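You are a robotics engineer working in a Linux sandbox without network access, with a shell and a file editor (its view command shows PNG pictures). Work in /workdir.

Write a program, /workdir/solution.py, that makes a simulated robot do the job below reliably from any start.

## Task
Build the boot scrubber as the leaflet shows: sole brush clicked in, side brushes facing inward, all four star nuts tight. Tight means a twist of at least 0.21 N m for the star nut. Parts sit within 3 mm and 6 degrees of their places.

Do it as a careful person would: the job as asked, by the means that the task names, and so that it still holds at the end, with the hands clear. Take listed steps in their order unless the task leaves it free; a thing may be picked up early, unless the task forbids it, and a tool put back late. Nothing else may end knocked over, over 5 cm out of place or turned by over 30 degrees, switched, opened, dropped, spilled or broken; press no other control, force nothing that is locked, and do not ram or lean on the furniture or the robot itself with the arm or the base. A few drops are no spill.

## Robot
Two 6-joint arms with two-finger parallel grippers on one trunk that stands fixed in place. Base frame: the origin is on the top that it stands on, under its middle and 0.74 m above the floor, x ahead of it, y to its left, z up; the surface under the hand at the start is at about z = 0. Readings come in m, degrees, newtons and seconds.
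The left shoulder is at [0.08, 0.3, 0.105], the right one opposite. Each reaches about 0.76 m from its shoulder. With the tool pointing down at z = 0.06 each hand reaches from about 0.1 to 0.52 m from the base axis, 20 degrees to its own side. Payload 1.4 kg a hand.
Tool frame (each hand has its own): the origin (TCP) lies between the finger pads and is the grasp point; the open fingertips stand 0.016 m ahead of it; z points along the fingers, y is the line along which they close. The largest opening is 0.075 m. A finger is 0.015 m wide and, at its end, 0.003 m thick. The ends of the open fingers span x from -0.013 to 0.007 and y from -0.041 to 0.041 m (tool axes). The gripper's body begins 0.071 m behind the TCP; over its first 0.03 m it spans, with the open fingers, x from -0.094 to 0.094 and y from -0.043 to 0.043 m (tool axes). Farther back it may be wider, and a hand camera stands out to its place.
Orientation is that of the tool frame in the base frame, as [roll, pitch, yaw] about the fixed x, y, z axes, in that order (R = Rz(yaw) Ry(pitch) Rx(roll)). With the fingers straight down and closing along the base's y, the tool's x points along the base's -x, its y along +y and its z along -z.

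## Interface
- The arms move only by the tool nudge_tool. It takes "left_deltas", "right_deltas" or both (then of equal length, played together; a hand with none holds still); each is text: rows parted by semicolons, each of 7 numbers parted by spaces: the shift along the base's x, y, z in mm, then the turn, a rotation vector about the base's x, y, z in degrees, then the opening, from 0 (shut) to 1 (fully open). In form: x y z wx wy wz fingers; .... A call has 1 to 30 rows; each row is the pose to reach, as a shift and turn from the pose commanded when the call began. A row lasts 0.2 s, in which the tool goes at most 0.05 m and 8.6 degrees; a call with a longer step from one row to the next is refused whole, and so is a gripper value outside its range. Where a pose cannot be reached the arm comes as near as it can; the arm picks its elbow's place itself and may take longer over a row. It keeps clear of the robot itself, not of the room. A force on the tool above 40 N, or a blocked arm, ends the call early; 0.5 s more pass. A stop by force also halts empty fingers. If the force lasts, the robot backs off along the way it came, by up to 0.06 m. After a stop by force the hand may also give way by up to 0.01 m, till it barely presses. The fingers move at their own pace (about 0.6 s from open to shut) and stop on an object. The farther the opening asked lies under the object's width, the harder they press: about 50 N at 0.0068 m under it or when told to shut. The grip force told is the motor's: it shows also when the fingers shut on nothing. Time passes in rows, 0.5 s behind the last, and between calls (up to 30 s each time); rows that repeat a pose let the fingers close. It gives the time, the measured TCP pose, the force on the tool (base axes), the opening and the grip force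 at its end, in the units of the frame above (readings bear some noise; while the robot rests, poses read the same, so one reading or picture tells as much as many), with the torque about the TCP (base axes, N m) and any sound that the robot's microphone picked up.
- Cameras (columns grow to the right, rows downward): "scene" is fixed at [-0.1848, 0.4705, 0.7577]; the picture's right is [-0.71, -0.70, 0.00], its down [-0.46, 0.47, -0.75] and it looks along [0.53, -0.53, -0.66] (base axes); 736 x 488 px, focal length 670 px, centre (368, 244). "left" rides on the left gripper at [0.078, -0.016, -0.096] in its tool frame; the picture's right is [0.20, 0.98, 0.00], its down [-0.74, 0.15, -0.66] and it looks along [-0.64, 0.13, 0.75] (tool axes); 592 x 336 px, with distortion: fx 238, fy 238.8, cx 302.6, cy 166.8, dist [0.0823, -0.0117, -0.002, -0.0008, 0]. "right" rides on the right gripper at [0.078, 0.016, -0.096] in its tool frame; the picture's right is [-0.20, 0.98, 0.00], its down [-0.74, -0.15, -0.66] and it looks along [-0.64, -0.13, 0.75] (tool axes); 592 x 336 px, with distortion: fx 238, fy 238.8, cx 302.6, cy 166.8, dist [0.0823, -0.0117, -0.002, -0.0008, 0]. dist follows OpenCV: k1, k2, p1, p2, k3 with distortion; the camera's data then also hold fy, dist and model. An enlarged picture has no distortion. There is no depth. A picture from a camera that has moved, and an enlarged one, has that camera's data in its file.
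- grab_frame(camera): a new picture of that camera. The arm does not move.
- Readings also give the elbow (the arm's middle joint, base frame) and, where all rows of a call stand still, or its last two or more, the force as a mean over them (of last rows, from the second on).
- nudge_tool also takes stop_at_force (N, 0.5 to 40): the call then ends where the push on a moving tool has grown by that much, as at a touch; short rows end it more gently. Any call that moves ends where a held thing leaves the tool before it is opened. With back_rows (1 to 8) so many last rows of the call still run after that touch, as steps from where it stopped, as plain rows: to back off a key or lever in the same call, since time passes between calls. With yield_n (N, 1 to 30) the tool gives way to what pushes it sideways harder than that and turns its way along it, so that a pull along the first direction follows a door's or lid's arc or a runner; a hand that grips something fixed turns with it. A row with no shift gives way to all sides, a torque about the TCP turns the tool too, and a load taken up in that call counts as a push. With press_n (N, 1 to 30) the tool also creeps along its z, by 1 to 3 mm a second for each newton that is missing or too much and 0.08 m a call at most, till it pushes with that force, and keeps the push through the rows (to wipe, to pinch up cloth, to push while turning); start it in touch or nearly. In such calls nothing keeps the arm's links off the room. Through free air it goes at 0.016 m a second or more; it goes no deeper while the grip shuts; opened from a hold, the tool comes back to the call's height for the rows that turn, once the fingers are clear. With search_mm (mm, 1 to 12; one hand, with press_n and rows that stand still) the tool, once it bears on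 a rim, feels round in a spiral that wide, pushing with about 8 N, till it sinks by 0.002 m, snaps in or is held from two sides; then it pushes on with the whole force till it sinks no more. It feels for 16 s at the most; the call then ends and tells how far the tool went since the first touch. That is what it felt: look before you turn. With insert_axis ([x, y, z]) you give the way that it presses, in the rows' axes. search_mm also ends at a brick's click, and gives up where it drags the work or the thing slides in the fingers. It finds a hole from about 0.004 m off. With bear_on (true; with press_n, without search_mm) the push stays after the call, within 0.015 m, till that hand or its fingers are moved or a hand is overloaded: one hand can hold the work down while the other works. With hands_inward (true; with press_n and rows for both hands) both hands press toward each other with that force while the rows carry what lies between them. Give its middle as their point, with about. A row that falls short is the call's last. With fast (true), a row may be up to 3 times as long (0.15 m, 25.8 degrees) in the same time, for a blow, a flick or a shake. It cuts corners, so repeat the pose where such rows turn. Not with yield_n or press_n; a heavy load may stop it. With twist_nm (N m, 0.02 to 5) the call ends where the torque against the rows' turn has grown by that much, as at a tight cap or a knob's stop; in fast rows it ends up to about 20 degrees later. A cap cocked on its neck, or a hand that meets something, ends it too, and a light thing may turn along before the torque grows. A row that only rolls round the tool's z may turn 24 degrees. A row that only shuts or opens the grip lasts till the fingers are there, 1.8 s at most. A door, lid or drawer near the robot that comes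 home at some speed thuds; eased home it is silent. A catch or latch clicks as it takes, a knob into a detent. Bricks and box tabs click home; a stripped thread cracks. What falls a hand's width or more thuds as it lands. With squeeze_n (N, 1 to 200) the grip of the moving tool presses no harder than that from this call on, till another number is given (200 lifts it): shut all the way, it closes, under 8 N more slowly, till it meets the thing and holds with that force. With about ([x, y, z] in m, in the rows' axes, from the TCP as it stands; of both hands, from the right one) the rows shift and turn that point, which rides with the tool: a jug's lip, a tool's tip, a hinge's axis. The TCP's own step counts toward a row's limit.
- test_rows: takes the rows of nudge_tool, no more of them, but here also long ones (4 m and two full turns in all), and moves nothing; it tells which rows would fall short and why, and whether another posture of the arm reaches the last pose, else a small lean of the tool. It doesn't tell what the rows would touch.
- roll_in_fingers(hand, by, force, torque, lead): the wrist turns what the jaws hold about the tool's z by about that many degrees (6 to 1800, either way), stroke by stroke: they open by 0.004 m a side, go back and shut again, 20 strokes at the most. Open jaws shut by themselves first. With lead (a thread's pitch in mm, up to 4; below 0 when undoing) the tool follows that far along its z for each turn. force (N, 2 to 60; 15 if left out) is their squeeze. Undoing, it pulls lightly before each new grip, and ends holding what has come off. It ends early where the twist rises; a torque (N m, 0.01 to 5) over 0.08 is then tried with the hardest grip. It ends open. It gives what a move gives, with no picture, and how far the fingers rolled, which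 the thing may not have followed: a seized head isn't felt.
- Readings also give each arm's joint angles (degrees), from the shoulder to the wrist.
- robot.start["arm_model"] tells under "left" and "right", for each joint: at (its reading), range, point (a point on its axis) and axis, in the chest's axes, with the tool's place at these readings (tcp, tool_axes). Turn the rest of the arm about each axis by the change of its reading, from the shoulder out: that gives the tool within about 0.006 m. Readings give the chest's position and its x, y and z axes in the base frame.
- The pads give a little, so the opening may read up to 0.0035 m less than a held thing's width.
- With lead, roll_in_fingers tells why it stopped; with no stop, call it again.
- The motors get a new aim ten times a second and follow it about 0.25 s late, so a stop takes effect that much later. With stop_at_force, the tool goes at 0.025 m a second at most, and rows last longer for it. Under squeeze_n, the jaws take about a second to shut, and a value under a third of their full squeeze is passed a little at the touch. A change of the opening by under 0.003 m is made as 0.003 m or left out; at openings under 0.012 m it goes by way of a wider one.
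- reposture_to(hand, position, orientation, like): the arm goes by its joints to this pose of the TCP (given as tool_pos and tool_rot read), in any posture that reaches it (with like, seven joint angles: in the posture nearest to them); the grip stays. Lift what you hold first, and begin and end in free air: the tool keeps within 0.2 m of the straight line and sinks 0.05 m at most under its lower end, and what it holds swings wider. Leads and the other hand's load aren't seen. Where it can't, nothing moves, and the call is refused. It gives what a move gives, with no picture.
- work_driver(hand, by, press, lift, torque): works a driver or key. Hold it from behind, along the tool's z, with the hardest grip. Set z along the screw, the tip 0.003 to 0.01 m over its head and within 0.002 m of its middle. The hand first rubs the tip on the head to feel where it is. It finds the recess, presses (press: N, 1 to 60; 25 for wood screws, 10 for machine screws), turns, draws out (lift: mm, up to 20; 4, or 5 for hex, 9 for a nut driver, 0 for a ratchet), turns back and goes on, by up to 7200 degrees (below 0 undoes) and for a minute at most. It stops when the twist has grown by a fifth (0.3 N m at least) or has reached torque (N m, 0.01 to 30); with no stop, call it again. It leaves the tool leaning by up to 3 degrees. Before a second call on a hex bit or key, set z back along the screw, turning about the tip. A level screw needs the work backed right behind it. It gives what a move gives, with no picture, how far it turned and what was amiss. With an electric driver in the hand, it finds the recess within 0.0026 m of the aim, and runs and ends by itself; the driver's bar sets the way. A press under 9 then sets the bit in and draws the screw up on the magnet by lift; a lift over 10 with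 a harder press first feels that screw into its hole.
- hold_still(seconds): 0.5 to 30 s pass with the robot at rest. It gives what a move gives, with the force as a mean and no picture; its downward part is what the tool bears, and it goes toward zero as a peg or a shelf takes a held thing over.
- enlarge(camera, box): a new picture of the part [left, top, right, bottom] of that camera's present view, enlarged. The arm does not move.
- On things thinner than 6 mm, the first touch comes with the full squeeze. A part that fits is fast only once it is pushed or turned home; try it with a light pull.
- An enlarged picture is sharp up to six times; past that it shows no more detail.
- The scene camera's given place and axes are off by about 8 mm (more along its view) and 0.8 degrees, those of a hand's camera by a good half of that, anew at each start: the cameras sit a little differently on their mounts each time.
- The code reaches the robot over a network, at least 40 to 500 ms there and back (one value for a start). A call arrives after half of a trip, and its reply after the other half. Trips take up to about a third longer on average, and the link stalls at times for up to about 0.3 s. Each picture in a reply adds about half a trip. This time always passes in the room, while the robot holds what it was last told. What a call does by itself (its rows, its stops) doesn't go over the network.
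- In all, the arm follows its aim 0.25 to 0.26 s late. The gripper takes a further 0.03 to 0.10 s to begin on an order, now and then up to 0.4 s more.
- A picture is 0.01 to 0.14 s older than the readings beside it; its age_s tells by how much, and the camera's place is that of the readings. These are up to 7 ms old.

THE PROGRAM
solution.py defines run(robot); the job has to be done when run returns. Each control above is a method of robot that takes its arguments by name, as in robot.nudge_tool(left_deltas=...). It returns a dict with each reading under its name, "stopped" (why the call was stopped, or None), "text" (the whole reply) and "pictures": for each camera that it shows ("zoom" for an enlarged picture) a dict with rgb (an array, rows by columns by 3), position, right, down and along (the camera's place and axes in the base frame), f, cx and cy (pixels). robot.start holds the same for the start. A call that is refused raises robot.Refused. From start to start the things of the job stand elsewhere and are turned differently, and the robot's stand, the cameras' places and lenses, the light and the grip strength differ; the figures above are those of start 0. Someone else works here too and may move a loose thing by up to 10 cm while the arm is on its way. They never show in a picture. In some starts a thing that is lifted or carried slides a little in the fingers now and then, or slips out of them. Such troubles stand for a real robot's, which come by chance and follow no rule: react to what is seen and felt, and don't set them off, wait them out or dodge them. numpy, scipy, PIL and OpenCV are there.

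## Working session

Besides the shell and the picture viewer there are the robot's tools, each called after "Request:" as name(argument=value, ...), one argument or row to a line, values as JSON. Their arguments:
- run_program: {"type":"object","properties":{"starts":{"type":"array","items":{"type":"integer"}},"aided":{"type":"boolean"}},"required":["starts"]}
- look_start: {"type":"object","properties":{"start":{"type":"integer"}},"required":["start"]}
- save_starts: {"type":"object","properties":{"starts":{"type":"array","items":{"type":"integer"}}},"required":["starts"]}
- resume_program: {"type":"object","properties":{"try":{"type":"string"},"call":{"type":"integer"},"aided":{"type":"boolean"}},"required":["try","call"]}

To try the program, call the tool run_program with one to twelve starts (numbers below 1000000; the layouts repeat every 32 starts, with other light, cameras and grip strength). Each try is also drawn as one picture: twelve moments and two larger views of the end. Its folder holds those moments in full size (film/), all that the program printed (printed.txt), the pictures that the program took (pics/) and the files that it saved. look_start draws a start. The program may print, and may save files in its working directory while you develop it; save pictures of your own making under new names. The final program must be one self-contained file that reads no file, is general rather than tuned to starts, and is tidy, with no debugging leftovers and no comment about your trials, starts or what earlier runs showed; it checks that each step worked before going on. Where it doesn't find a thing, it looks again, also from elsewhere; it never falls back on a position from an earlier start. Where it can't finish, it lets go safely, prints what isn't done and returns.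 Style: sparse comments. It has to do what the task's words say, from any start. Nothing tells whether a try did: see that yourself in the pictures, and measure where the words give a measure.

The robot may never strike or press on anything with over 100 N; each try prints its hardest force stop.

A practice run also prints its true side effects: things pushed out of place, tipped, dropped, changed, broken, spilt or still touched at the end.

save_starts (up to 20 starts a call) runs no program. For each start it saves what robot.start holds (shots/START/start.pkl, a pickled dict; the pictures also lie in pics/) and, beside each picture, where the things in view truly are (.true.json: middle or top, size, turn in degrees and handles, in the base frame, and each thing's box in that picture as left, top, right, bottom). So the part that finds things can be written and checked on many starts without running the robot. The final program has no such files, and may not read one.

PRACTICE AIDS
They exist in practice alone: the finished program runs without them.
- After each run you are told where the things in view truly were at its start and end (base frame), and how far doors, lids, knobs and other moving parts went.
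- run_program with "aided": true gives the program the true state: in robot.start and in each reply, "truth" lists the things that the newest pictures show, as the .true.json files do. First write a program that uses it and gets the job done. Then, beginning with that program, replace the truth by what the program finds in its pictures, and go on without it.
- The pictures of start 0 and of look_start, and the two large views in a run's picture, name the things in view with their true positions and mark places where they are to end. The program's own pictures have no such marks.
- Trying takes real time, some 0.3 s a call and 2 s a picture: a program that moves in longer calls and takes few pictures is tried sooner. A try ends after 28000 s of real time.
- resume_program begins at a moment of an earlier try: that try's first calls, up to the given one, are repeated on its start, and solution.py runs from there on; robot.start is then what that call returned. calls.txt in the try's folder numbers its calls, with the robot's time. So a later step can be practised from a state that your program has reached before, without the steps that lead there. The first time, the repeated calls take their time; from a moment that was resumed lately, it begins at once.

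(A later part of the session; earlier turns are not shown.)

```bash
cd /workdir && cat src/fz_tumbled.py && sed -n 1,330p src/g_survey.py
```

```text
# ---------------------------------------------------------------- a part that lies any way up

def longest(kind):
    """A thing's longest side, as a vector in its own frame."""
    size = SHAPES[kind].high - SHAPES[kind].low
    return np.eye(3)[size.argmax()] * size.max()


def faces(kind):
    """The rotations that lay a part on one of its sides."""
    R = Rotation.create_group("O").as_matrix().round()
    return R if kind in ROUND else R[R[:, 2] @ longest(kind) == 0]


@lru_cache
def boxed(kind):
    """A coarse stand-in for a part, made of boxes."""
    s = Shape(max(longest(kind).max() * 1000 / 6, 12))
    for low, high in SHAPES[kind].boxes * 1000:
        s.prism(rect(low[0], high[0], low[1], high[1]), low[2], high[2], METAL)
    return s.done()


def masked(view, known, near):
    """A copy of a view in which the robot and the edges of known things don't count."""
    view = copy(view)
    view.scale = view.f[0] / np.linalg.norm(near - view.T[:3, 3])
    uv = np.stack(np.meshgrid(*[np.arange(3, n, 6) for n in view.size]), -1)
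    screens = [(t.shape, t.T) for t in known if t.kind in ("leaflet", "wall")]
    free = ~hidden(view, view.on_plane(uv.reshape(-1, 2), near[2]), view.hides + screens)
    free = cv2.erode(cv2.resize(np.float32(free).reshape(uv.shape[:2]), tuple(view.size)), np.ones((9, 9)))
    for thing in known:
        e = edge_profiles(view, thing.shape, thing.T, 1)
        for u in e["uv"].astype(int) if e else ():
            cv2.circle(free, tuple(u), int(0.003 * view.scale + 2), 0, -1)
    view.free = free
    return view


def stray_edges(view):
    """The edges of a masked view, by their doubled angles, and where there could be any."""
    img = np.log(view.maps()[0] + 30)
    gx, gy = cv2.Sobel(img, -1, 1, 0), cv2.Sobel(img, -1, 0, 1)
    cos, sin = (gy * gy - gx * gx).sum(2), -2 * (gx * gy).sum(2)
    full = np.hypot(cos, sin) + 0.1
    return cv2.merge([cos / full, sin / full, full / full]) * view.free[..., None]


def smeared(field, px):
    field = cv2.GaussianBlur(field, (0, 0), px)
    size = np.hypot(field[..., :1], field[..., 1:2]) + 1e-6
    field[..., :2] *= np.tanh(size * max(px / 2, 1)) / size
    field[[0, -1]] = field[:, [0, -1]] = 0
    return field


def likeness(fields, box, R, p):
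    """How well a box shape lies along the edges, at each of these rotations and middles."""
    total, count = 0, 0.5 * len(box.P)
    P, D, n1, n2 = (np.float32(v) for v in (box.P - box.middle, box.D, box.n1, box.n2))
    for view, field in fields:
        M = inv(view.T)
        Rc, pc = np.float32(M[:3, :3] @ R).transpose(0, 2, 1), np.float32(apply(M, p))[:, None]
        Pc, Dc, eye = P @ Rc + pc, D @ Rc, -(Rc @ pc.transpose(0, 2, 1))[..., 0]
        shown = (eye @ n1.T > (P * n1).sum(1)) | (eye @ n2.T > (P * n2).sum(1))
        u, v = (Dc[..., k] * Pc[..., 2] - Pc[..., k] * Dc[..., 2] for k in (0, 1))
        cos, sin, free = np.moveaxis(sample(field, view.pixels(Pc)), 2, 0)
        total = total + (shown * (cos * (u * u - v * v) + sin * 2 * u * v) / (u * u + v * v + 1e-12)).sum(1)
        count = count + (shown * free).sum(1)
    return total / count


def rummage(kind, near, spread, views, rng):
    """Rough poses of a part near a point: many random ones, each led to the edges about it."""
    box, length, n = boxed(kind), longest(kind).max(), int(20000 + 8e6 * spread ** 2 * (3 if kind in ROUND else 1))
    arms = np.linalg.norm((box.high - box.middle) * (1 - np.eye(3)), axis=1)

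    def turned(v):
        return Rotation.from_rotvec(v).as_matrix()

    def lowest(R):
        return -((box.corners - box.middle) @ R[:, 2].T).min(0)

    R = turned(np.outer(rng.uniform(0, 2 * np.pi, n), UP)) @ turned(rng.normal(0, 0.3, (n, 3)) * rng.integers(2, size=(n, 1)))
    R = R @ rng.choice(faces(kind), n)
    p = np.c_[near[:2] + rng.normal(0, spread, (n, 2)), lowest(R) + rng.choice([0, 0, 0, 0.008, 0.015, 0.015, 0.03, 0.06], n)]
    edges = [stray_edges(view) for view in views]
    for blur, keep, tries in (0.022, 2000, 12), (0.015, 1000, 16), (0.01, 400, 24), (0.005, 200, 30):
        blur *= np.sqrt(length)
        fields = [(view, smeared(field, blur * view.scale)) for view, field in zip(views, edges)]
        score = np.concatenate([likeness(fields, box, R[k:k + 2000], p[k:k + 2000]) for k in range(0, len(p), 2000)])
        R, p, score = (v[np.argsort(-score)[:keep]] for v in (R, p, score))
        for _ in range(tries):
            S, q = R @ turned(rng.normal(0, 0.7 * blur, (keep, 3)) / arms), p + rng.normal(0, 0.7 * blur, (keep, 3))
            q[:, 2] = np.maximum(q[:, 2], lowest(S) - 0.002)
            new = likeness(fields, box, S, q)
            better = new > score
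            R[better], p[better], score[better] = S[better], q[better], new[better]
    best = []
    for k in np.argsort(-score):
        if all(np.linalg.norm(p[k] - p[j]) > 0.01 for j in best):
            best.append(k)
    return [pose(R[k], p[k] - R[k] @ box.middle) for k in best[:5]]


# ---------------------------------------------------------------- finding things

CELL = 0.003
GRID = np.stack(np.meshgrid(np.arange(300) * CELL, np.arange(-260, 260) * CELL, indexing="ij"), -1)


def level(z, every=1):
    xy = GRID[every // 2::every, every // 2::every]
    return np.dstack([xy, np.full(xy.shape[:2], z)])


def sightliness(view, points, hides=(), enough=700):
    """How well a view shows these points, from 0 to 1."""
    P = points.reshape(-1, 3)
    Pc = apply(inv(view.T), P)
    ok = (Pc[:, 2] > 0.03) & view.inside(view.pixels(Pc))
    ok[ok] = ~hidden(view, P[ok], [*view.hides, *hides])
    far = np.linalg.norm(Pc, axis=1)
    worth = np.minimum(view.f[0] / far / enough, 1) ** 2 * ramp((view.T[2, 3] - P[:, 2]) / far, 0.2, 0.6)
    return (ok * worth).reshape(points.shape[:-1])


def plan_view(views, z, feature, hides=()):
    """The mean of a picture feature over the plane at height z, and how well each place is seen."""
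    total, weight = np.zeros((2, *GRID.shape[:2]), np.float32)
    for view in views:
        w = cv2.resize(sightliness(view, level(z, 4), hides), GRID.shape[1::-1])
        total += w * feature(view, view.project(level(z)))
        weight += w
    return total / (weight + 1e-6), weight


def greenness(view, uv):
    return sample(view.maps()[1][..., GREEN], uv)


def darkness(view, uv):
    return cv2.blur(blackness(view, uv) * (1 - sample(view.maps()[1][..., WOOD], uv)), (3, 3))


def boredness(view, uv):
    """How much each place looks like a dark hole in a bright ring."""
    light = sample(view.maps()[0], uv).sum(2)
    rim = cv2.erode(light, np.uint8([[0, 1, 1, 1, 0], [1, 0, 0, 0, 1], [1, 0, 0, 0, 1], [1, 0, 0, 0, 1], [0, 1, 1, 1, 0]]))
    return cv2.GaussianBlur(cv2.dilate(ramp((rim - light) / (rim + 60), 0.04, 0.3), np.ones((5, 5))), (0, 0), 1)


def peaks(score, count, spacing, floor):
    score = score.copy()
    for _ in range(count):
        i, j = np.unravel_index(score.argmax(), score.shape)
        if score[i, j] < floor:
            return
        cv2.circle(score, (int(j), int(i)), int(spacing / CELL), -1, -1)
        yield i, j


def rectangles(plan, half, count, floor=0.1):
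    """The poses at which a rectangle covers most of a plan view and leaves its rim bare."""
    n = int(np.hypot(*half) / CELL) + 6
    xy = np.stack(np.meshgrid(*[np.arange(-n, n + 1) * CELL] * 2, indexing="ij"), -1)
    yaws, scores = np.arange(0, np.pi, np.pi / 60), []
    for yaw in yaws:
        out = (np.abs(xy @ rz(yaw)[:2, :2]) - half).max(2)
        inner, rim = out < 0, (out > 0.003) & (out < 0.015)
        scores.append(cv2.filter2D(plan.astype(np.float32), -1, inner / inner.sum() - rim / rim.sum()))
    best = np.argmax(scores, 0)
    return [pose(rz(yaws[best[at]]), [*GRID[at], 0]) for at in peaks(np.max(scores, 0), count, 0.5 * max(half), floor)]


def around(point, size):
    return point + np.vstack([np.eye(3), -np.eye(3)]) * size


def scatter(radius, spacing):
    """Points that fill a disc evenly."""
    k = np.arange(int(np.pi * (radius / spacing) ** 2))
    return np.c_[np.cos(k * 2.4), np.sin(k * 2.4)] * spacing * np.sqrt(k / np.pi)[:, None]


def resting(kind, R, at):
    """A part's pose with this rotation, its middle over a point and its lowest corner at that point's height."""
    shape = SHAPES[kind]
    return pose(R, [*(at[:2] - (R @ shape.middle)[:2]), at[2] - (shape.corners @ R[2]).min()])


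def rests(kind, at, tilts):
    """The poses in which a small part can lie at a point."""
    return [resting(kind, rz(yaw * DEG) @ ry(-tilt * DEG) @ rz(spin * DEG), at) for tilt in tilts
            for yaw in (range(0, 360 if kind == "nut" else 180, 30) if tilt % 180 else [0])
            for spin in ((0, 17, 34) if kind == "nut" else [0])]


def levelled(T, middle):
    """A pose that leans by a few degrees only, set upright."""
    axis = np.cross(T[:3, 2], UP) * np.sign(T[2, 2])
    R = rot(axis) @ T[:3, :3] if np.linalg.norm(axis) < 5 * DEG else T[:3, :3]
    return pose(R, apply(T, middle) - R @ middle)


def spread_about(T, middle, sizes):
    """A spread, given in the room's axes about a thing's middle, in the thing's own frame."""
    A = adjoint(inv(T) @ pose(None, apply(T, middle)))
    return A @ np.diag(np.square(sizes)) @ A.T


def extremes(kind, T):
    """Points round the middle and the ends of a thing at pose T."""
    return np.vstack([around(apply(T, SHAPES[kind].middle + longest(kind) * u), 0.012) for u in (-0.45, 0, 0.45)])


def footprint(thing, P, grow=0.0):
    """Which points lie in a thing's box, as seen from above."""
    turn = rz(np.arctan2(*thing.T[1::-1, np.abs(thing.T[2, :2]).argmin()]))
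    corners, Q = (apply(thing.T, thing.shape.corners) @ turn)[:, :2], (P @ turn)[..., :2]
    return ((Q > corners.min(0) - grow) & (Q < corners.max(0) + grow)).all(-1)


LARGE = {
    "board": (woodiness, 0.008, (0.21, 0.0275)),
    "sole brush": (blackness, 0.032, (0.023, 0.06)),
    "side brush": (woodiness, 0.025, (0.026, 0.088)),
    "stand": (woodiness, 0.008, (0.065, 0.03)),
}
PLAIN = {"board": 0.62, "sole brush": 0.57, "side brush": 0.72, "stand": 0.6, "scraper bar": 0.55, "nut": 0.68, "sleeve": 0.64}
NARROWING = [0.02, 0.012, 0.008, 0.005, 0.003, 0.002, 0.001, 0.001]
TILTS = {"sleeve": (0, 90), "nut": (0, 44, 90, 180)}
COUNT = {"board": 1, "sole brush": 1, "side brush": 2, "stand": 1, "scraper bar": 1, "nut": 4, "sleeve": 4}


class Survey(Cell):
    def best_views(self, points, count, skip=()):
        solids = self.solids(skip)
        worth = [sightliness(view, points, solids, 1500).mean() for view in self.views]
        views = [self.views[k] for k in np.argsort(worth)[::-1] if worth[k] > 0.01]
        scene = [view for view in views if view.name == "scene"]
        return [view for view in views if view not in scene[1:]][:count]

    def judge(self, kind, poses, views, sizes, reaches, skip=()):
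        """The pose that the views bear out best, after fitting, as (support, pose)."""
        shape, hides, best = SHAPES[kind], self.solids(skip), (0.0, poses[0])
        for T in poses:
            fits = []
            for view in views:
                fits.append(Fit([view], shape, T, spread_about(T, shape.middle, sizes), reaches, hides))
                if len(fits) == 2 and np.mean([fit.support for fit in fits]) < best[0] - 0.15:
                    break
            support = np.array([fit.support for fit in fits])
            if fits and np.sort(support)[len(fits) // 4:].mean() > best[0]:
                weights = [fit.support ** 4 * np.linalg.inv(fit.cov + np.eye(6) * 0.001 ** 2) for fit in fits]
                x = np.linalg.solve(sum(weights), sum(W @ fit.x for W, fit in zip(weights, fits)))
                best = np.sort(support)[len(fits) // 4:].mean(), T @ twist(x)
        return best

    def all_of(self, kind):
        return [t for t in self.things if t.kind == kind]

    def missing(self, kind):
        return COUNT[kind] - len(self.all_of(kind))

    def ground(self, xy):
        """The point under xy on which a small part would lie."""
        under = [t for t in self.standing() if t.kind in ("board", "frame") and footprint(t, np.r_[xy, 0], -0.002)]
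        return np.r_[xy, {"board": 0.0085, "frame": PLATE / 1000}[under[0].kind] if under else 0]

    def vacant(self, grow):
        """Where on the grid something not yet known can be."""
        P = level(0)
        free = ramp(self.in_reach(P), 0, 0.1)
        for t in self.standing():
            free *= ~footprint(t, P, grow) | (t.kind in ("board", "frame") and grow > 0)
        mounts = (np.abs(np.abs(GRID) - [0.06, 0.3]) < [0.048, 0.11]).all(2)
        return free * ~mounts * (np.linalg.norm(GRID, axis=2) > 0.055 + grow)

    def judge_large(self, kind, poses, views=None):
        kind = "stand and bar" if kind == "stand" and self.missing("scraper bar") else kind
        views = views or self.best_views(extremes(kind, poses[0]), 5)
        return self.judge(kind, poses, views, [0.012, 0.012, 0.002, 0.01, 0.01, 0.06], [0.015, 0.01, 0.006, 0.003, 0.002, 0.001])

    def large_candidates(self, kind):
        feature, z, half = LARGE[kind]
        plan, weight = plan_view(self.views, z, feature, self.solids())
        places = rectangles(plan ** 2 * ramp(weight, 0, 0.2) * self.vacant(0), half, 12)
        if kind != "side brush":
            return [self.judge_large(kind, [T]) for T in places]
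        return [self.judge_large(kind, [T @ mm(x, 0, 0, turn) for x in (-10, 10) for turn in (0, 180)]) for T in places]

    def taken(self, new):
        return any(t.shape.gap(apply(inv(t.T), new.middle()[None]), np.zeros(1)) < 0.005 for t in self.standing() if t.kind != "board")

    def adopt(self, kind, found, need):
        for support, T in sorted(found, key=lambda f: -f[0]):
            if support > need and self.missing(kind) and not self.taken(Thing(kind, T)):
                self.things.append(Thing(kind, T))

    def tie_views(self):
        """Refines the calibration all over the table, with the large things as landmarks."""
        marks = {t: self.cal.new_landmark(t.T) for t in self.things if t.kind in LARGE}
        shown = [(sightliness(view, apply(t.T, t.shape.corners[::2]) + UP * 0.002, self.solids([t])).mean(), view, t)
                 for view in self.views for t in marks]
        for worth, view, thing in sorted(shown, key=lambda s: -s[0]):
            if worth > 0.15:
                self.place_view(view)
                self.sight_landmark(view, thing, marks[thing], 0.55)
        for thing, mark in [(self.frame, 0), *marks.items()]:
            thing.T = self.cal.place(mark)
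        for view in self.views:
            self.place_view(view)
        self.cal.settle()

    def find_leaflet(self):
        """The leaflet stands behind the board, before the wall."""
        for board in self.all_of("board"):
            B = board.T @ pose(rz(np.pi * (board.T[:3, 1] @ board.T[:3, 3] < 0)))
            views = self.best_views(around(apply(B, [-0.14, 0.095, 0.02]), 0.012), 6)
            support, T = self.judge("leaflet", [B @ mm(-x, 95, 0) for x in range(-20, 300, 35)], views,
                                    [0.02, 0.02, 0.002, 0.01, 0.01, 0.03], [0.03, 0.02, 0.012, 0.008, 0.004, 0.003])
            if support > 0.45:
                self.things += [Thing("leaflet", T), Thing("wall", T @ mm(0, 196, 0))]
                self.leash = 1.0

    def spots(self, z, feature, blur):
        """Where a small part may be, by a picture feature."""
        plan, weight = plan_view(self.views, z, feature, self.solids())
        plan *= weight / (weight + 0.3) * self.vacant(0.004 * blur)
        plan = cv2.GaussianBlur(plan, (0, 0), blur) - cv2.GaussianBlur(plan, (0, 0), 9)
        return [self.ground(GRID[at]) for at in peaks(plan, 9, 0.02, 0.07)]

    def judge_small(self, kind, poses):
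        views = self.best_views(extremes(kind, poses[0]), 4)
        return self.judge(kind, poses, views, [0.007, 0.007, 0.002, 0.04, 0.04, 0.25], [0.009, 0.006, 0.003, 0.002, 0.001])

    def at_rest(self, kind, T):
        """How well a pose suits a part that lies on what is known, neither in it nor afloat, from 0 to 1."""
        P, r = apply(T, BALLS[kind][:, :3]), BALLS[kind][:, 3]
        gap = min(apply(T, SHAPES[kind].corners)[:, 2].min(), *(shape.gap(apply(inv(S), P), r) for shape, S in self.solids()))
        return ramp(gap, -0.012, -0.003) * ramp(gap, 0.03, 0.005)

    def judge_freely(self, kind, T, views):
        """Judges a rough pose, and that pose rolled onto the part's other sides."""
        shape, hides = SHAPES[kind], self.solids()
        rolls = [rot(unit(longest(kind)) * k * np.pi / 2) for k in range(4 if "brush" in kind else 1)]
        rolls = [rx(a) @ rz(b) for a in (0, np.pi) for b in (0, 0.3, 0.6)] if kind == "nut" else rolls
        poses = [T @ pose(R, shape.middle - R @ shape.middle) for R in rolls]
        fits = [Fit(views, shape, T, spread_about(T, shape.middle, [0.006] * 3 + [0.15] * 3), NARROWING[2:-1], hides) for T in poses]
        poses = [fit.T for fit in sorted(fits, key=lambda fit: fit.support)[-2:]]
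        support, T = self.judge(kind, poses, views, [0.002] * 3 + [0.1 if kind in ROUND else 0.015] * 3, NARROWING[4:])
        return support * self.at_rest(kind, T), T

    def tumbled(self, kind, near, spread, close=()):
        """The likely poses of a part that may lie any way up near a point."""
        def best(points, count):
            return [masked(view, self.standing(), points.mean(0)) for view in [*close, *self.best_views(points, count - len(close))]]

        poses = rummage(kind, near, spread, best(around(near, spread + 0.01), 6), self.rng)
        return [self.judge_freely(kind, T, best(extremes(kind, T), 5)) for T in poses]

    def candidates(self, kind):
        """The likely poses of a kind of thing, each with its support in the pictures so far."""
        if kind in LARGE:
            return self.large_candidates(kind)
        if kind == "scraper bar":
            return [self.judge_large(kind, [stand.T @ mm(0, 0, 8.5)]) for stand in self.all_of("stand")]
        spots = self.spots(0.012, darkness, 2) if kind == "nut" else self.spots(0.04, boredness, 2)
        return [self.judge_small(kind, rests(kind, at, [0])) for at in spots]

    def lying_sleeves(self):
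        return [self.judge_small("sleeve", [resting("sleeve", S[:3, :3] @ ry(np.pi / 2), at + 0.019 * S[:3, 0]) for S in turns(12)])
                for at in self.spots(0.009, boredness, 1)]

    def examine(self, kind, T):
        """Has a close look at a doubtful find; gives its support and pose."""
        shape = SHAPES[kind]
        middle = apply(T, shape.middle)
        views = self.close_looks(middle, np.linalg.norm(shape.high - shape.middle) + 0.018)
        if kind not in ROUND:
            shifts = np.outer((0, -0.12, 0.12, -0.24, 0.24), longest(kind))
            turned = [np.eye(4)] + [mm(x, 0, 0, 180) for x in (0, -28) if kind == "side brush"]
            return self.judge_large(kind, [T @ pose(None, d) @ S for S in turned for d in shifts], views)
        args = views, [0.007, 0.007, 0.004, 0.15, 0.15, 0.25], [0.009, 0.006, 0.003, 0.002, 0.001]
        T = self.judge(kind, [T] + rests(kind, self.ground(middle[:2]), TILTS[kind]), *args)[1]
        support, T = self.judge(kind, [T], *args)
        return support, levelled(T, shape.middle)

    def find(self, kind, trust=True):
        """Takes what is plain to see, then examines the other likely places."""
        found = self.candidates(kind)
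        self.adopt(kind, found, PLAIN[kind] if trust else 1)
        if kind == "sleeve" and self.missing(kind):
            found += self.lying_sleeves()
        found = [(support, T) for support, T in found if support > 0.3 and not self.taken(Thing(kind, T))]
        for _, T in sorted(found, key=lambda f: -f[0])[:self.missing(kind) + 2]:
            if self.missing(kind) and not self.taken(Thing(kind, T)):
                self.adopt(kind, [self.examine(kind, T)], PLAIN[kind] - 0.15)

    def close_looks(self, point, size, skip=()):
        """Enlarged pictures of a spot, from the sides that show it best."""
        options, views, solids = [], [], self.solids(skip)
        for arm in self.arms.values():
            lens, heading = self.lens[arm.hand], bearing(arm.hand, point)
            for q, lens.T in self.viewpoints(arm, 40, (heading - 0.8, heading + 0.8)):
                lens.hides = arm.shapes(q, arm.width)[:3]
                options.append((sightliness(lens, around(point, size / 2), solids, 2000).mean(), unit(lens.T[:3, 3] - point), arm, q))
        while options and len(views) < 3:
            worth, side, arm, q = options.pop(int(np.argmax([option[0] for option in options])))
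            if worth < 0.003:
                break
            if self.visit(arm, q):
                views.append(self.look(arm.hand, around(point, size)))
                options = [(w * min(np.linalg.norm(s - side), 0.7), s, *rest) for w, s, *rest in options]
        return views

    def find_frame(self, view):
        plan, weight = plan_view([view], PLATE / 1000, greenness)
        places = rectangles(np.where(weight > 0.01, plan, 0.3), (0.122, 0.114), 1, 0.3)
        if not places:
            return False
        if view.name == "scene":
            view = self.look("scene", around(places[0][:3, 3], 0.17))
        spread = [0.02, 0.02, 0.012, 0.02, 0.02, 0.1] if view.name == "scene" else [0.03, 0.03, 0.03, 0.06, 0.06, 0.15]
        fits = [Fit([view], self.outline(self.frame)[0], places[0] @ S, spread, NARROWING) for S in turns(4)]
        second, best = sorted(fits, key=lambda fit: fit.support)[-2:]
        if best.support < max(0.4, second.support + 0.08):
            return False
        self.move_frame(view, best)
        return True

    def move_frame(self, view, fit):
```

```bash
cd /workdir && sed -n 331,446p src/g_survey.py && cat src/h_plan.py
```

```text
        self.cal.loosen(0.05, fit.T)
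        self.cal.add(view.name, view.q, inv(view.T) @ fit.T, fit.info)
        self.place_frame()

    def frame_stays(self):
        """Whether the scene camera shows the frame about where it was."""
        self.cal.loosen(0.003)
        return self.sight_frame(self.look("scene", around(self.frame.T[:3, 3], 0.2)), 0.4) is not None

    def follow_frame(self):
        """Finds the frame again after it has been moved."""
        if self.frame_stays():
            return
        view, shape = self.look("scene", around(self.frame.T[:3, 3], 0.26)), self.outline(self.frame)[0]
        args = [view], shape, self.frame.T, [0.2, 0.2, 0.001, 0.003, 0.003, 1]
        starts = [[*at, 0, 0, 0, yaw] for at in scatter(0.11, 0.03) for yaw in np.arange(-2, 3) * 0.25]
        rough = sorted((Fit(*args, [0.02, 0.012, 0.006], start=x) for x in starts), key=lambda fit: fit.support)
        fit = best_fit([fit.x for fit in rough[-12:]], *args, NARROWING[1:])
        self.move_frame(view, fit) if fit.support > 0.45 else self.locate_frame()

    def locate_frame(self):
        if self.find_frame(self.look("scene")):
            return
        for heading in (0.8, 0.3, 1.1, -0.1):
            for arm in self.arms.values():
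                self.park(self.other(arm))
                if self.visit(arm, self.hub(arm, -arm.side * heading, 0, 0.24, 0.2)):
                    if self.find_frame(self.views[-1]) or self.find_frame(self.look("scene")):
                        return
        raise Failed("the frame isn't to be seen")

    def overview(self):
        """Keeps enlarged pictures of the scene camera's whole view."""
        self.views = [view for view in self.views if view.name != "scene"]
        for row in range(3):
            for column in range(3):
                box = (np.array([column, row, column, row]) * 0.3 + [0, 0, 0.4, 0.4]) * np.tile(self.lens["scene"].size, 2)
                self.lens["scene"].T = self.cal.camera("scene")[0]
                uv = self.lens["scene"].project(level(0, 10)[self.in_reach(level(0, 10)) > 0.2])
                if ((uv > box[:2]) & (uv < box[2:])).all(1).sum() > 25:
                    self.views.append(self.look("scene", box=box))

    def in_reach(self, P):
        """How likely it is that a part lies at these points."""
        r = np.min([np.linalg.norm(P[..., :2] - BASE[h][:2], axis=-1) for h in HANDS], 0)
        return ramp(r, 0.82, 0.55) * ramp(r, 0.08, 0.12) * ramp(np.abs(P[..., 1]), 0.78, 0.55) * ramp(P[..., 0], 0, 0.12)

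    def cover(self, arm, count, near=None):
        """Looks where the pictures so far show the least."""
        P, lens, solids = level(0.015, 8).reshape(-1, 3), self.lens[arm.hand], self.solids()
        wanted = self.in_reach(P) if near is None else np.exp(-((P - near)[:, :2] ** 2).sum(1) / 0.14 ** 2)
        enough = wanted.sum() * 0.002
        for t in self.standing():
            Q = apply(inv(t.T), P)
            wanted *= (np.maximum(t.shape.low - Q, Q - t.shape.high)[:, :2].max(1) > 0) | (t.kind == "board")
        wanted *= np.exp(-sum(sightliness(view, P, solids) for view in self.views))
        options = []
        for q, lens.T in self.viewpoints(arm, 80, sorted(np.array([-1.4, 1.2]) * arm.side)):
            lens.hides = arm.shapes(q, arm.width)[:3]
            options.append((q, sightliness(lens, P)))
        for _ in range(min(count, len(options))):
            q, seen = options.pop(int(np.argmax([seen @ wanted / (3 + np.abs(q - arm.aim).max()) for q, seen in options])))
            if seen @ wanted > enough and self.visit(arm, q):
                wanted *= np.exp(-(seen + sightliness(self.views[-1], P, solids)) / 2)
        self.park(arm)

    def find_parts(self, kinds=COUNT, trust=True):
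        for kind in kinds:
            if self.missing(kind):
                self.find(kind, trust)

    def survey(self):
        """Calibrates the arms and finds everything; they stay drawn in till the wall is known."""
        for arm in self.arms.values():
            arm.sweep([self.hub(arm, arm.q[0], 0, 0.24, 0.22)])
            self.park(arm)
            self.sight_fingers(arm)
        self.locate_frame()
        for _ in range(4):
            for arm in self.arms.values():
                self.calibrate(arm, 3)
                self.cover(arm, 3)
            self.sight_frame(self.look("scene", around(self.frame.T[:3, 3], 0.17)))
            self.overview()
            self.things = []
            self.find("board")
            self.find_leaflet()
            if self.all_of("wall"):
                break
        else:
            raise Failed("the leaflet and the wall behind it aren't to be seen")
        for arm in self.arms.values():
            self.calibrate(arm, 4)
            self.cover(arm, 4)
        self.find_parts(LARGE)
        self.tie_views()
        self.find_parts(["scraper bar", *ROUND])
        for _ in range(2):
            if any(map(self.missing, COUNT)):
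                for arm in self.arms.values():
                    self.cover(arm, 4)
                self.find_parts()

    def survey_again(self, near=None):
        """Looks anew, round a point or everywhere, and forgets what no longer is where it was."""
        for arm in self.arms.values():
            self.park(arm)
        self.views = []
        self.overview()
        for arm in self.arms.values():
            self.cover(arm, 6 if near is None else 4, near)
        for thing in [t for t in self.standing() if t.kind in COUNT and t.seat is None]:
            views = self.best_views(extremes(thing.kind, thing.T), 3, [thing])
            if len(views) == 3 and self.judge(thing.kind, [thing.T], views, [0.004] * 3 + [0.03] * 3, [0.006, 0.003, 0.002, 0.001], [thing])[0] < 0.35:
                self.things.remove(thing)
        self.find_parts(trust=False)


# ---------------------------------------------------------------- planning

HOVER = 0.06
ABOVE = 0.012
SKEW = {"scraper bar": 0.45}
Way = namedtuple("Way", "cost arm turn grip opening skew", defaults=[0, np.eye(4)])


def width_in(kind, grip):
    return np.ptp(SHAPES[kind].corners @ grip[:3, 1])


def hover(kind, G):
    return G @ pose(None, [0 if kind in ROUND else 0.025, 0, -HOVER])


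def lifted(G, skew):
    return shifted(G, G[:3, :3] @ skew[:3, :3] @ G[2, :3] * 0.03)


def lying_grips(thing):
    """Tool poses on a part that doesn't stand upright, each with a cost."""
    middle = apply(thing.T, [0, 0, 0.0115]) if thing.kind == "nut" else thing.middle()
    floor, out = apply(thing.T, thing.shape.corners)[:, 2].min(), []
    for axis in [S[:3, 0] for S in turns(36 if thing.kind in ROUND else 4)] + [UP, -UP]:
        y, width = thing.T[:3, :3] @ axis, np.ptp(thing.shape.corners @ axis)
        for lean in range(-45, 51, 5) if abs(y[2]) < 0.2 and width < 0.06 else ():
            z = rot(y * lean * DEG) @ unit(y * y[2] - UP)
            R = np.c_[np.cross(y, z), y, z]
            room = middle[2] - floor - 0.002 - 0.005 * abs(R[2, 0]) - (width / 2 + 0.007) * abs(y[2])
            past = min(room / -z[2], 0.0145)
            if past > 0.0035 or thing.kind not in ROUND:
                out.append((inv(thing.T) @ pose(R, middle + z * (past - 0.0145)), abs(lean) / 25 + 6 * abs(y[2])))
    return out


class Planner(Survey):
    def loose(self, kind):
        return [t for t in self.all_of(kind) if t.seat is None]

    def free_seats(self, kind):
        taken = [t.seat for t in self.all_of(kind)]
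        return [k for k in range(len(SEATS[kind])) if k not in taken]

    def rate(self, arm, poses, opening, skip=(), more=()):
        """The cost of passing through these tool poses, by joint margins and clearance."""
        qs, room = [], 0.012
        for T in poses:
            qs.append(self.cal.joints(arm.hand, T))
            if margin(qs[-1]) < 1.5:
                return np.inf
        for q in qs:
            room = self.clearance(arm, q, opening, False, skip, more, room)
            if room < 0.001:
                return np.inf
        return 8 / min(map(margin, qs)) + 0.004 / room

    def rate_pick(self, arm, thing, grip, skew=np.eye(4)):
        """The cost of taking a part with this grip, and the opening for it."""
        G, best = thing.T @ grip @ skew, (np.inf, 0)
        if margin(self.cal.joints(arm.hand, lifted(G, skew))) < 1:
            return best
        poses = G, backed(G, 0.02), backed(G, 0.045), hover(thing.kind, G)
        for k, extra in enumerate((0.024, 0.016, 0.01)):
            opening = min(width_in(thing.kind, grip) + extra, OPEN)
            best = min(best, (self.rate(arm, poses, opening, more=[thing]) + 0.7 * k + self.misgiving(arm, G), opening))
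            if best[0] < 2:
                break
        return best

    def misgiving(self, arm, G):
        """An extra cost for tool poses like those at which something went wrong."""
        return sum(4 * np.exp(-(d / 0.03) ** 2 - (a / 0.35) ** 2) for d, a in (apart(G, T) for hand, T in self.mishaps if hand == arm.hand))

    def ways_to_pick(self, thing):
        """The ways to take a part as it lies, cheapest first."""
        up = FLIPS.get(thing.kind, np.eye(4)) if thing.T[2, 2] < 0 else np.eye(4)
        if (thing.T @ up)[2, 2] > 0.95:
            grips, likes = GRIPS[thing.kind], [up @ S for S in ALIKE[thing.kind]]
        else:
            grips, likes = lying_grips(thing), [np.eye(4)]
        ways = []
        for arm in self.arms.values():
            for grip, cost in grips:
                more, opening, S = min(((*self.rate_pick(arm, thing, S @ grip), S) for S in likes), key=lambda o: o[0])
                if more < np.inf:
                    ways.append(Way(cost + more, arm, S, grip, opening))
        if grips and sum(way.cost < 6 for way in ways) < 3:
            ways += self.odd_ways(thing, [(S @ grip, cost) for S in likes for grip, cost in grips])
        return sorted(ways, key=lambda way: way.cost)

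    def odd_ways(self, thing, grips):
        """Variations of the usual grips for a part that is far off or hemmed in. With a skew, the part turns to meet the pads."""
        ways, draw = [], self.rng.uniform
        for k in range(4000):
            arm, (grip, cost) = self.arms[HANDS[k % 2]], grips[self.rng.integers(len(grips))]
            G = thing.T @ pose(rz(draw(-0.25, 0.25) * (thing.kind in ROUND))) @ grip
            lengthwise = unit(np.cross(G[:3, 1], UP))
            shallow, along, tilt = draw(0, 0.007), draw(-0.012, 0.012) * (thing.kind not in ROUND), draw(-1, 1) * SKEW.get(thing.kind, 0.2)
            grip, skew = inv(thing.T) @ shifted(backed(G, shallow), lengthwise * along), pose(rot(lengthwise @ G[:3, :3] * tilt))
            more, opening = self.rate_pick(arm, thing, grip, skew)
            if more < np.inf:
                ways.append(Way(cost + more + 1 + 300 * shallow + 60 * abs(along) + 12 * abs(tilt), arm, np.eye(4), grip, opening, skew))
            if len(ways) == 60:
                break
        return sorted(ways, key=lambda way: way.cost)[:15]

    def rate_seat(self, arm, thing, grip, place, lift):
        G, entry = self.frame.T @ place @ grip, ENTRY[thing.kind]
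        low = shifted(G, UP * lift)
        poses = shifted(G, UP * (entry + ABOVE)), low, shifted(G, UP * (entry + lift) / 2), backed(low, 0.03)
        cost = self.rate(arm, poses, min(width_in(thing.kind, grip) + 0.01, OPEN), [thing])
        return cost + (self.misgiving(arm, G) + 100 * lift if cost < np.inf else 0)

    def best_place(self, arm, thing, grip, seat):
        """(cost, the part's pose on the frame, how high over that it is let go) for a part held this way."""
        kind, best = thing.kind, (np.inf, None, 0)
        for flip in [np.eye(4)] + [FLIPS[kind]] * (kind in FLIPS) if kind in FLIPS else [np.eye(4)]:
            for S in ALIKE[kind] if (flip @ grip)[2, 2] < 0.3 else ():
                place = SEATS[kind][seat] @ S @ flip
                for lift in LIFTS.get(kind, [0]):
                    cost = self.rate_seat(arm, thing, grip, place, lift) if 100 * lift < best[0] else np.inf
                    if cost < best[0]:
                        best = cost, place, lift
        return best

    def direct_ways(self, thing, seats, known):
        """For each seat the cheapest (cost, way) that brings a part there in one go."""
        best = {seat: (np.inf, None) for seat in seats}
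        for way in self.ways_to_pick(thing):
            for seat in seats:
                if way.cost + 0.5 < best[seat][0]:
                    key = way.arm.hand, way.grip.tobytes(), seat
                    if key not in known:
                        known[key] = self.best_place(way.arm, thing, way.grip, seat)[0]
                    best[seat] = min(best[seat], (way.cost + known[key], way), key=lambda o: o[0])
        return best

    def next_move(self, kind):
        """Shares the loose parts out among the free seats; gives the easiest (part, seat, way or None)."""
        things, seats, known = self.loose(kind), self.free_seats(kind), {}
        ways = [self.direct_ways(thing, seats, known) for thing in things]
        shares = [list(zip(range(len(things)), order)) for order in permutations(seats, len(things))]
        share = min(shares, key=lambda share: sum(min(ways[k][seat][0], 50) for k, seat in share))
        k, seat = min(share, key=lambda pair: ways[pair[0]][pair[1]][0])
        return things[k], seat, ways[k][seat][1]

    def stations(self, thing):
        """Poses on bare table for putting a part down on its way, the handiest first."""
        P = level(0, 12).reshape(-1, 3)
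        reach = np.sort([np.linalg.norm(P[:, :2] - BASE[h][:2], axis=1) for h in HANDS], 0)
        handy = np.abs(reach[0] - 0.33) + 0.4 * np.maximum(reach[1] - 0.42, 0) + self.rng.uniform(0, 0.06, len(P))
        others, out = [t for t in self.standing([thing])], []
        for at in P[np.argsort(handy)[:250]]:
            for tilt in (0, 90) if thing.kind in ROUND and abs(thing.T[2, 2]) < 0.95 or thing.kind == "nut" and thing.T[2, 2] < 0 else (0,):
                for yaw in self.rng.uniform(0, 2 * np.pi, 1 if thing.kind in ROUND else 3):
                    new = Thing(thing.kind, resting(thing.kind, rz(yaw) @ ry(tilt * DEG), at))
                    B, r = apply(new.T, BALLS[thing.kind][:, :3]), BALLS[thing.kind][:, 3]
                    if at[0] > 0.12 and all(shape.gap(apply(inv(T), B), r) > 0.028 for shape, T in [(FIXTURES, np.eye(4))] + self.solids([thing])):
                        out.append(new)
        return out[:150]

    def plan_detour(self, thing, seat, ways):
        """A way of holding a part, and a pose on the table from which it can be brought to its seat."""
        known, onward, kind = {}, {}, thing.kind
        likes = ALIKE[kind] + [S @ FLIPS[kind] for S in ALIKE[kind] if kind in FLIPS]
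        self.things.remove(thing)
        best = np.inf, None, None
        for station in self.stations(thing):
            for way in ways:
                grips = [S @ way.grip for S in likes if (station.T @ S @ way.grip)[2, 2] < -0.5]
                cost, grip = min(((self.rate_pick(way.arm, station, grip)[0], grip) for grip in grips), key=lambda o: o[0], default=(np.inf, 0))
                if cost + way.cost + 1 < best[0]:
                    if station not in onward:
                        onward[station] = 0 if seat is None else self.direct_ways(station, [seat], known)[seat][0]
                    total = cost + way.cost + onward[station]
                    if total < best[0]:
                        best = total, way, station.T @ grip @ inv(way.grip)
            if len(onward) > (6 if best[1] else 40):
                break
        self.things.append(thing)
        return best[1:]

    def plan_strokes(self, seat):
        """The arm and its tool poses on a nut for the longest clockwise stroke."""
        best = -np.inf, None, None
        for arm in self.arms.values():
            for grip, cost in GRIPS["nut"]:
                poses = [SEATS["nut"][seat] @ S @ grip for S in turns(48)[::-1]]
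                costs = [self.rate(arm, [self.frame.T @ G, shifted(self.frame.T @ G, UP * 0.02)], 0.046, self.all_of("nut")) for G in poses]
                for first in range(48):
                    count = next((n for n in range(30) if costs[(first + n) % 48] > 3.5), 30)
                    run = (poses + poses)[first:first + count]
                    worth = count - 3 * cost - (2 * self.misgiving(arm, self.frame.T @ run[0]) if run else 0)
                    if count > 5 and worth > best[0] and self.rate(arm, [backed(shifted(self.frame.T @ run[0], UP * 0.008), 0.045)], 0.046) < np.inf:
                        best = worth, arm, run
        return best[1:]
```

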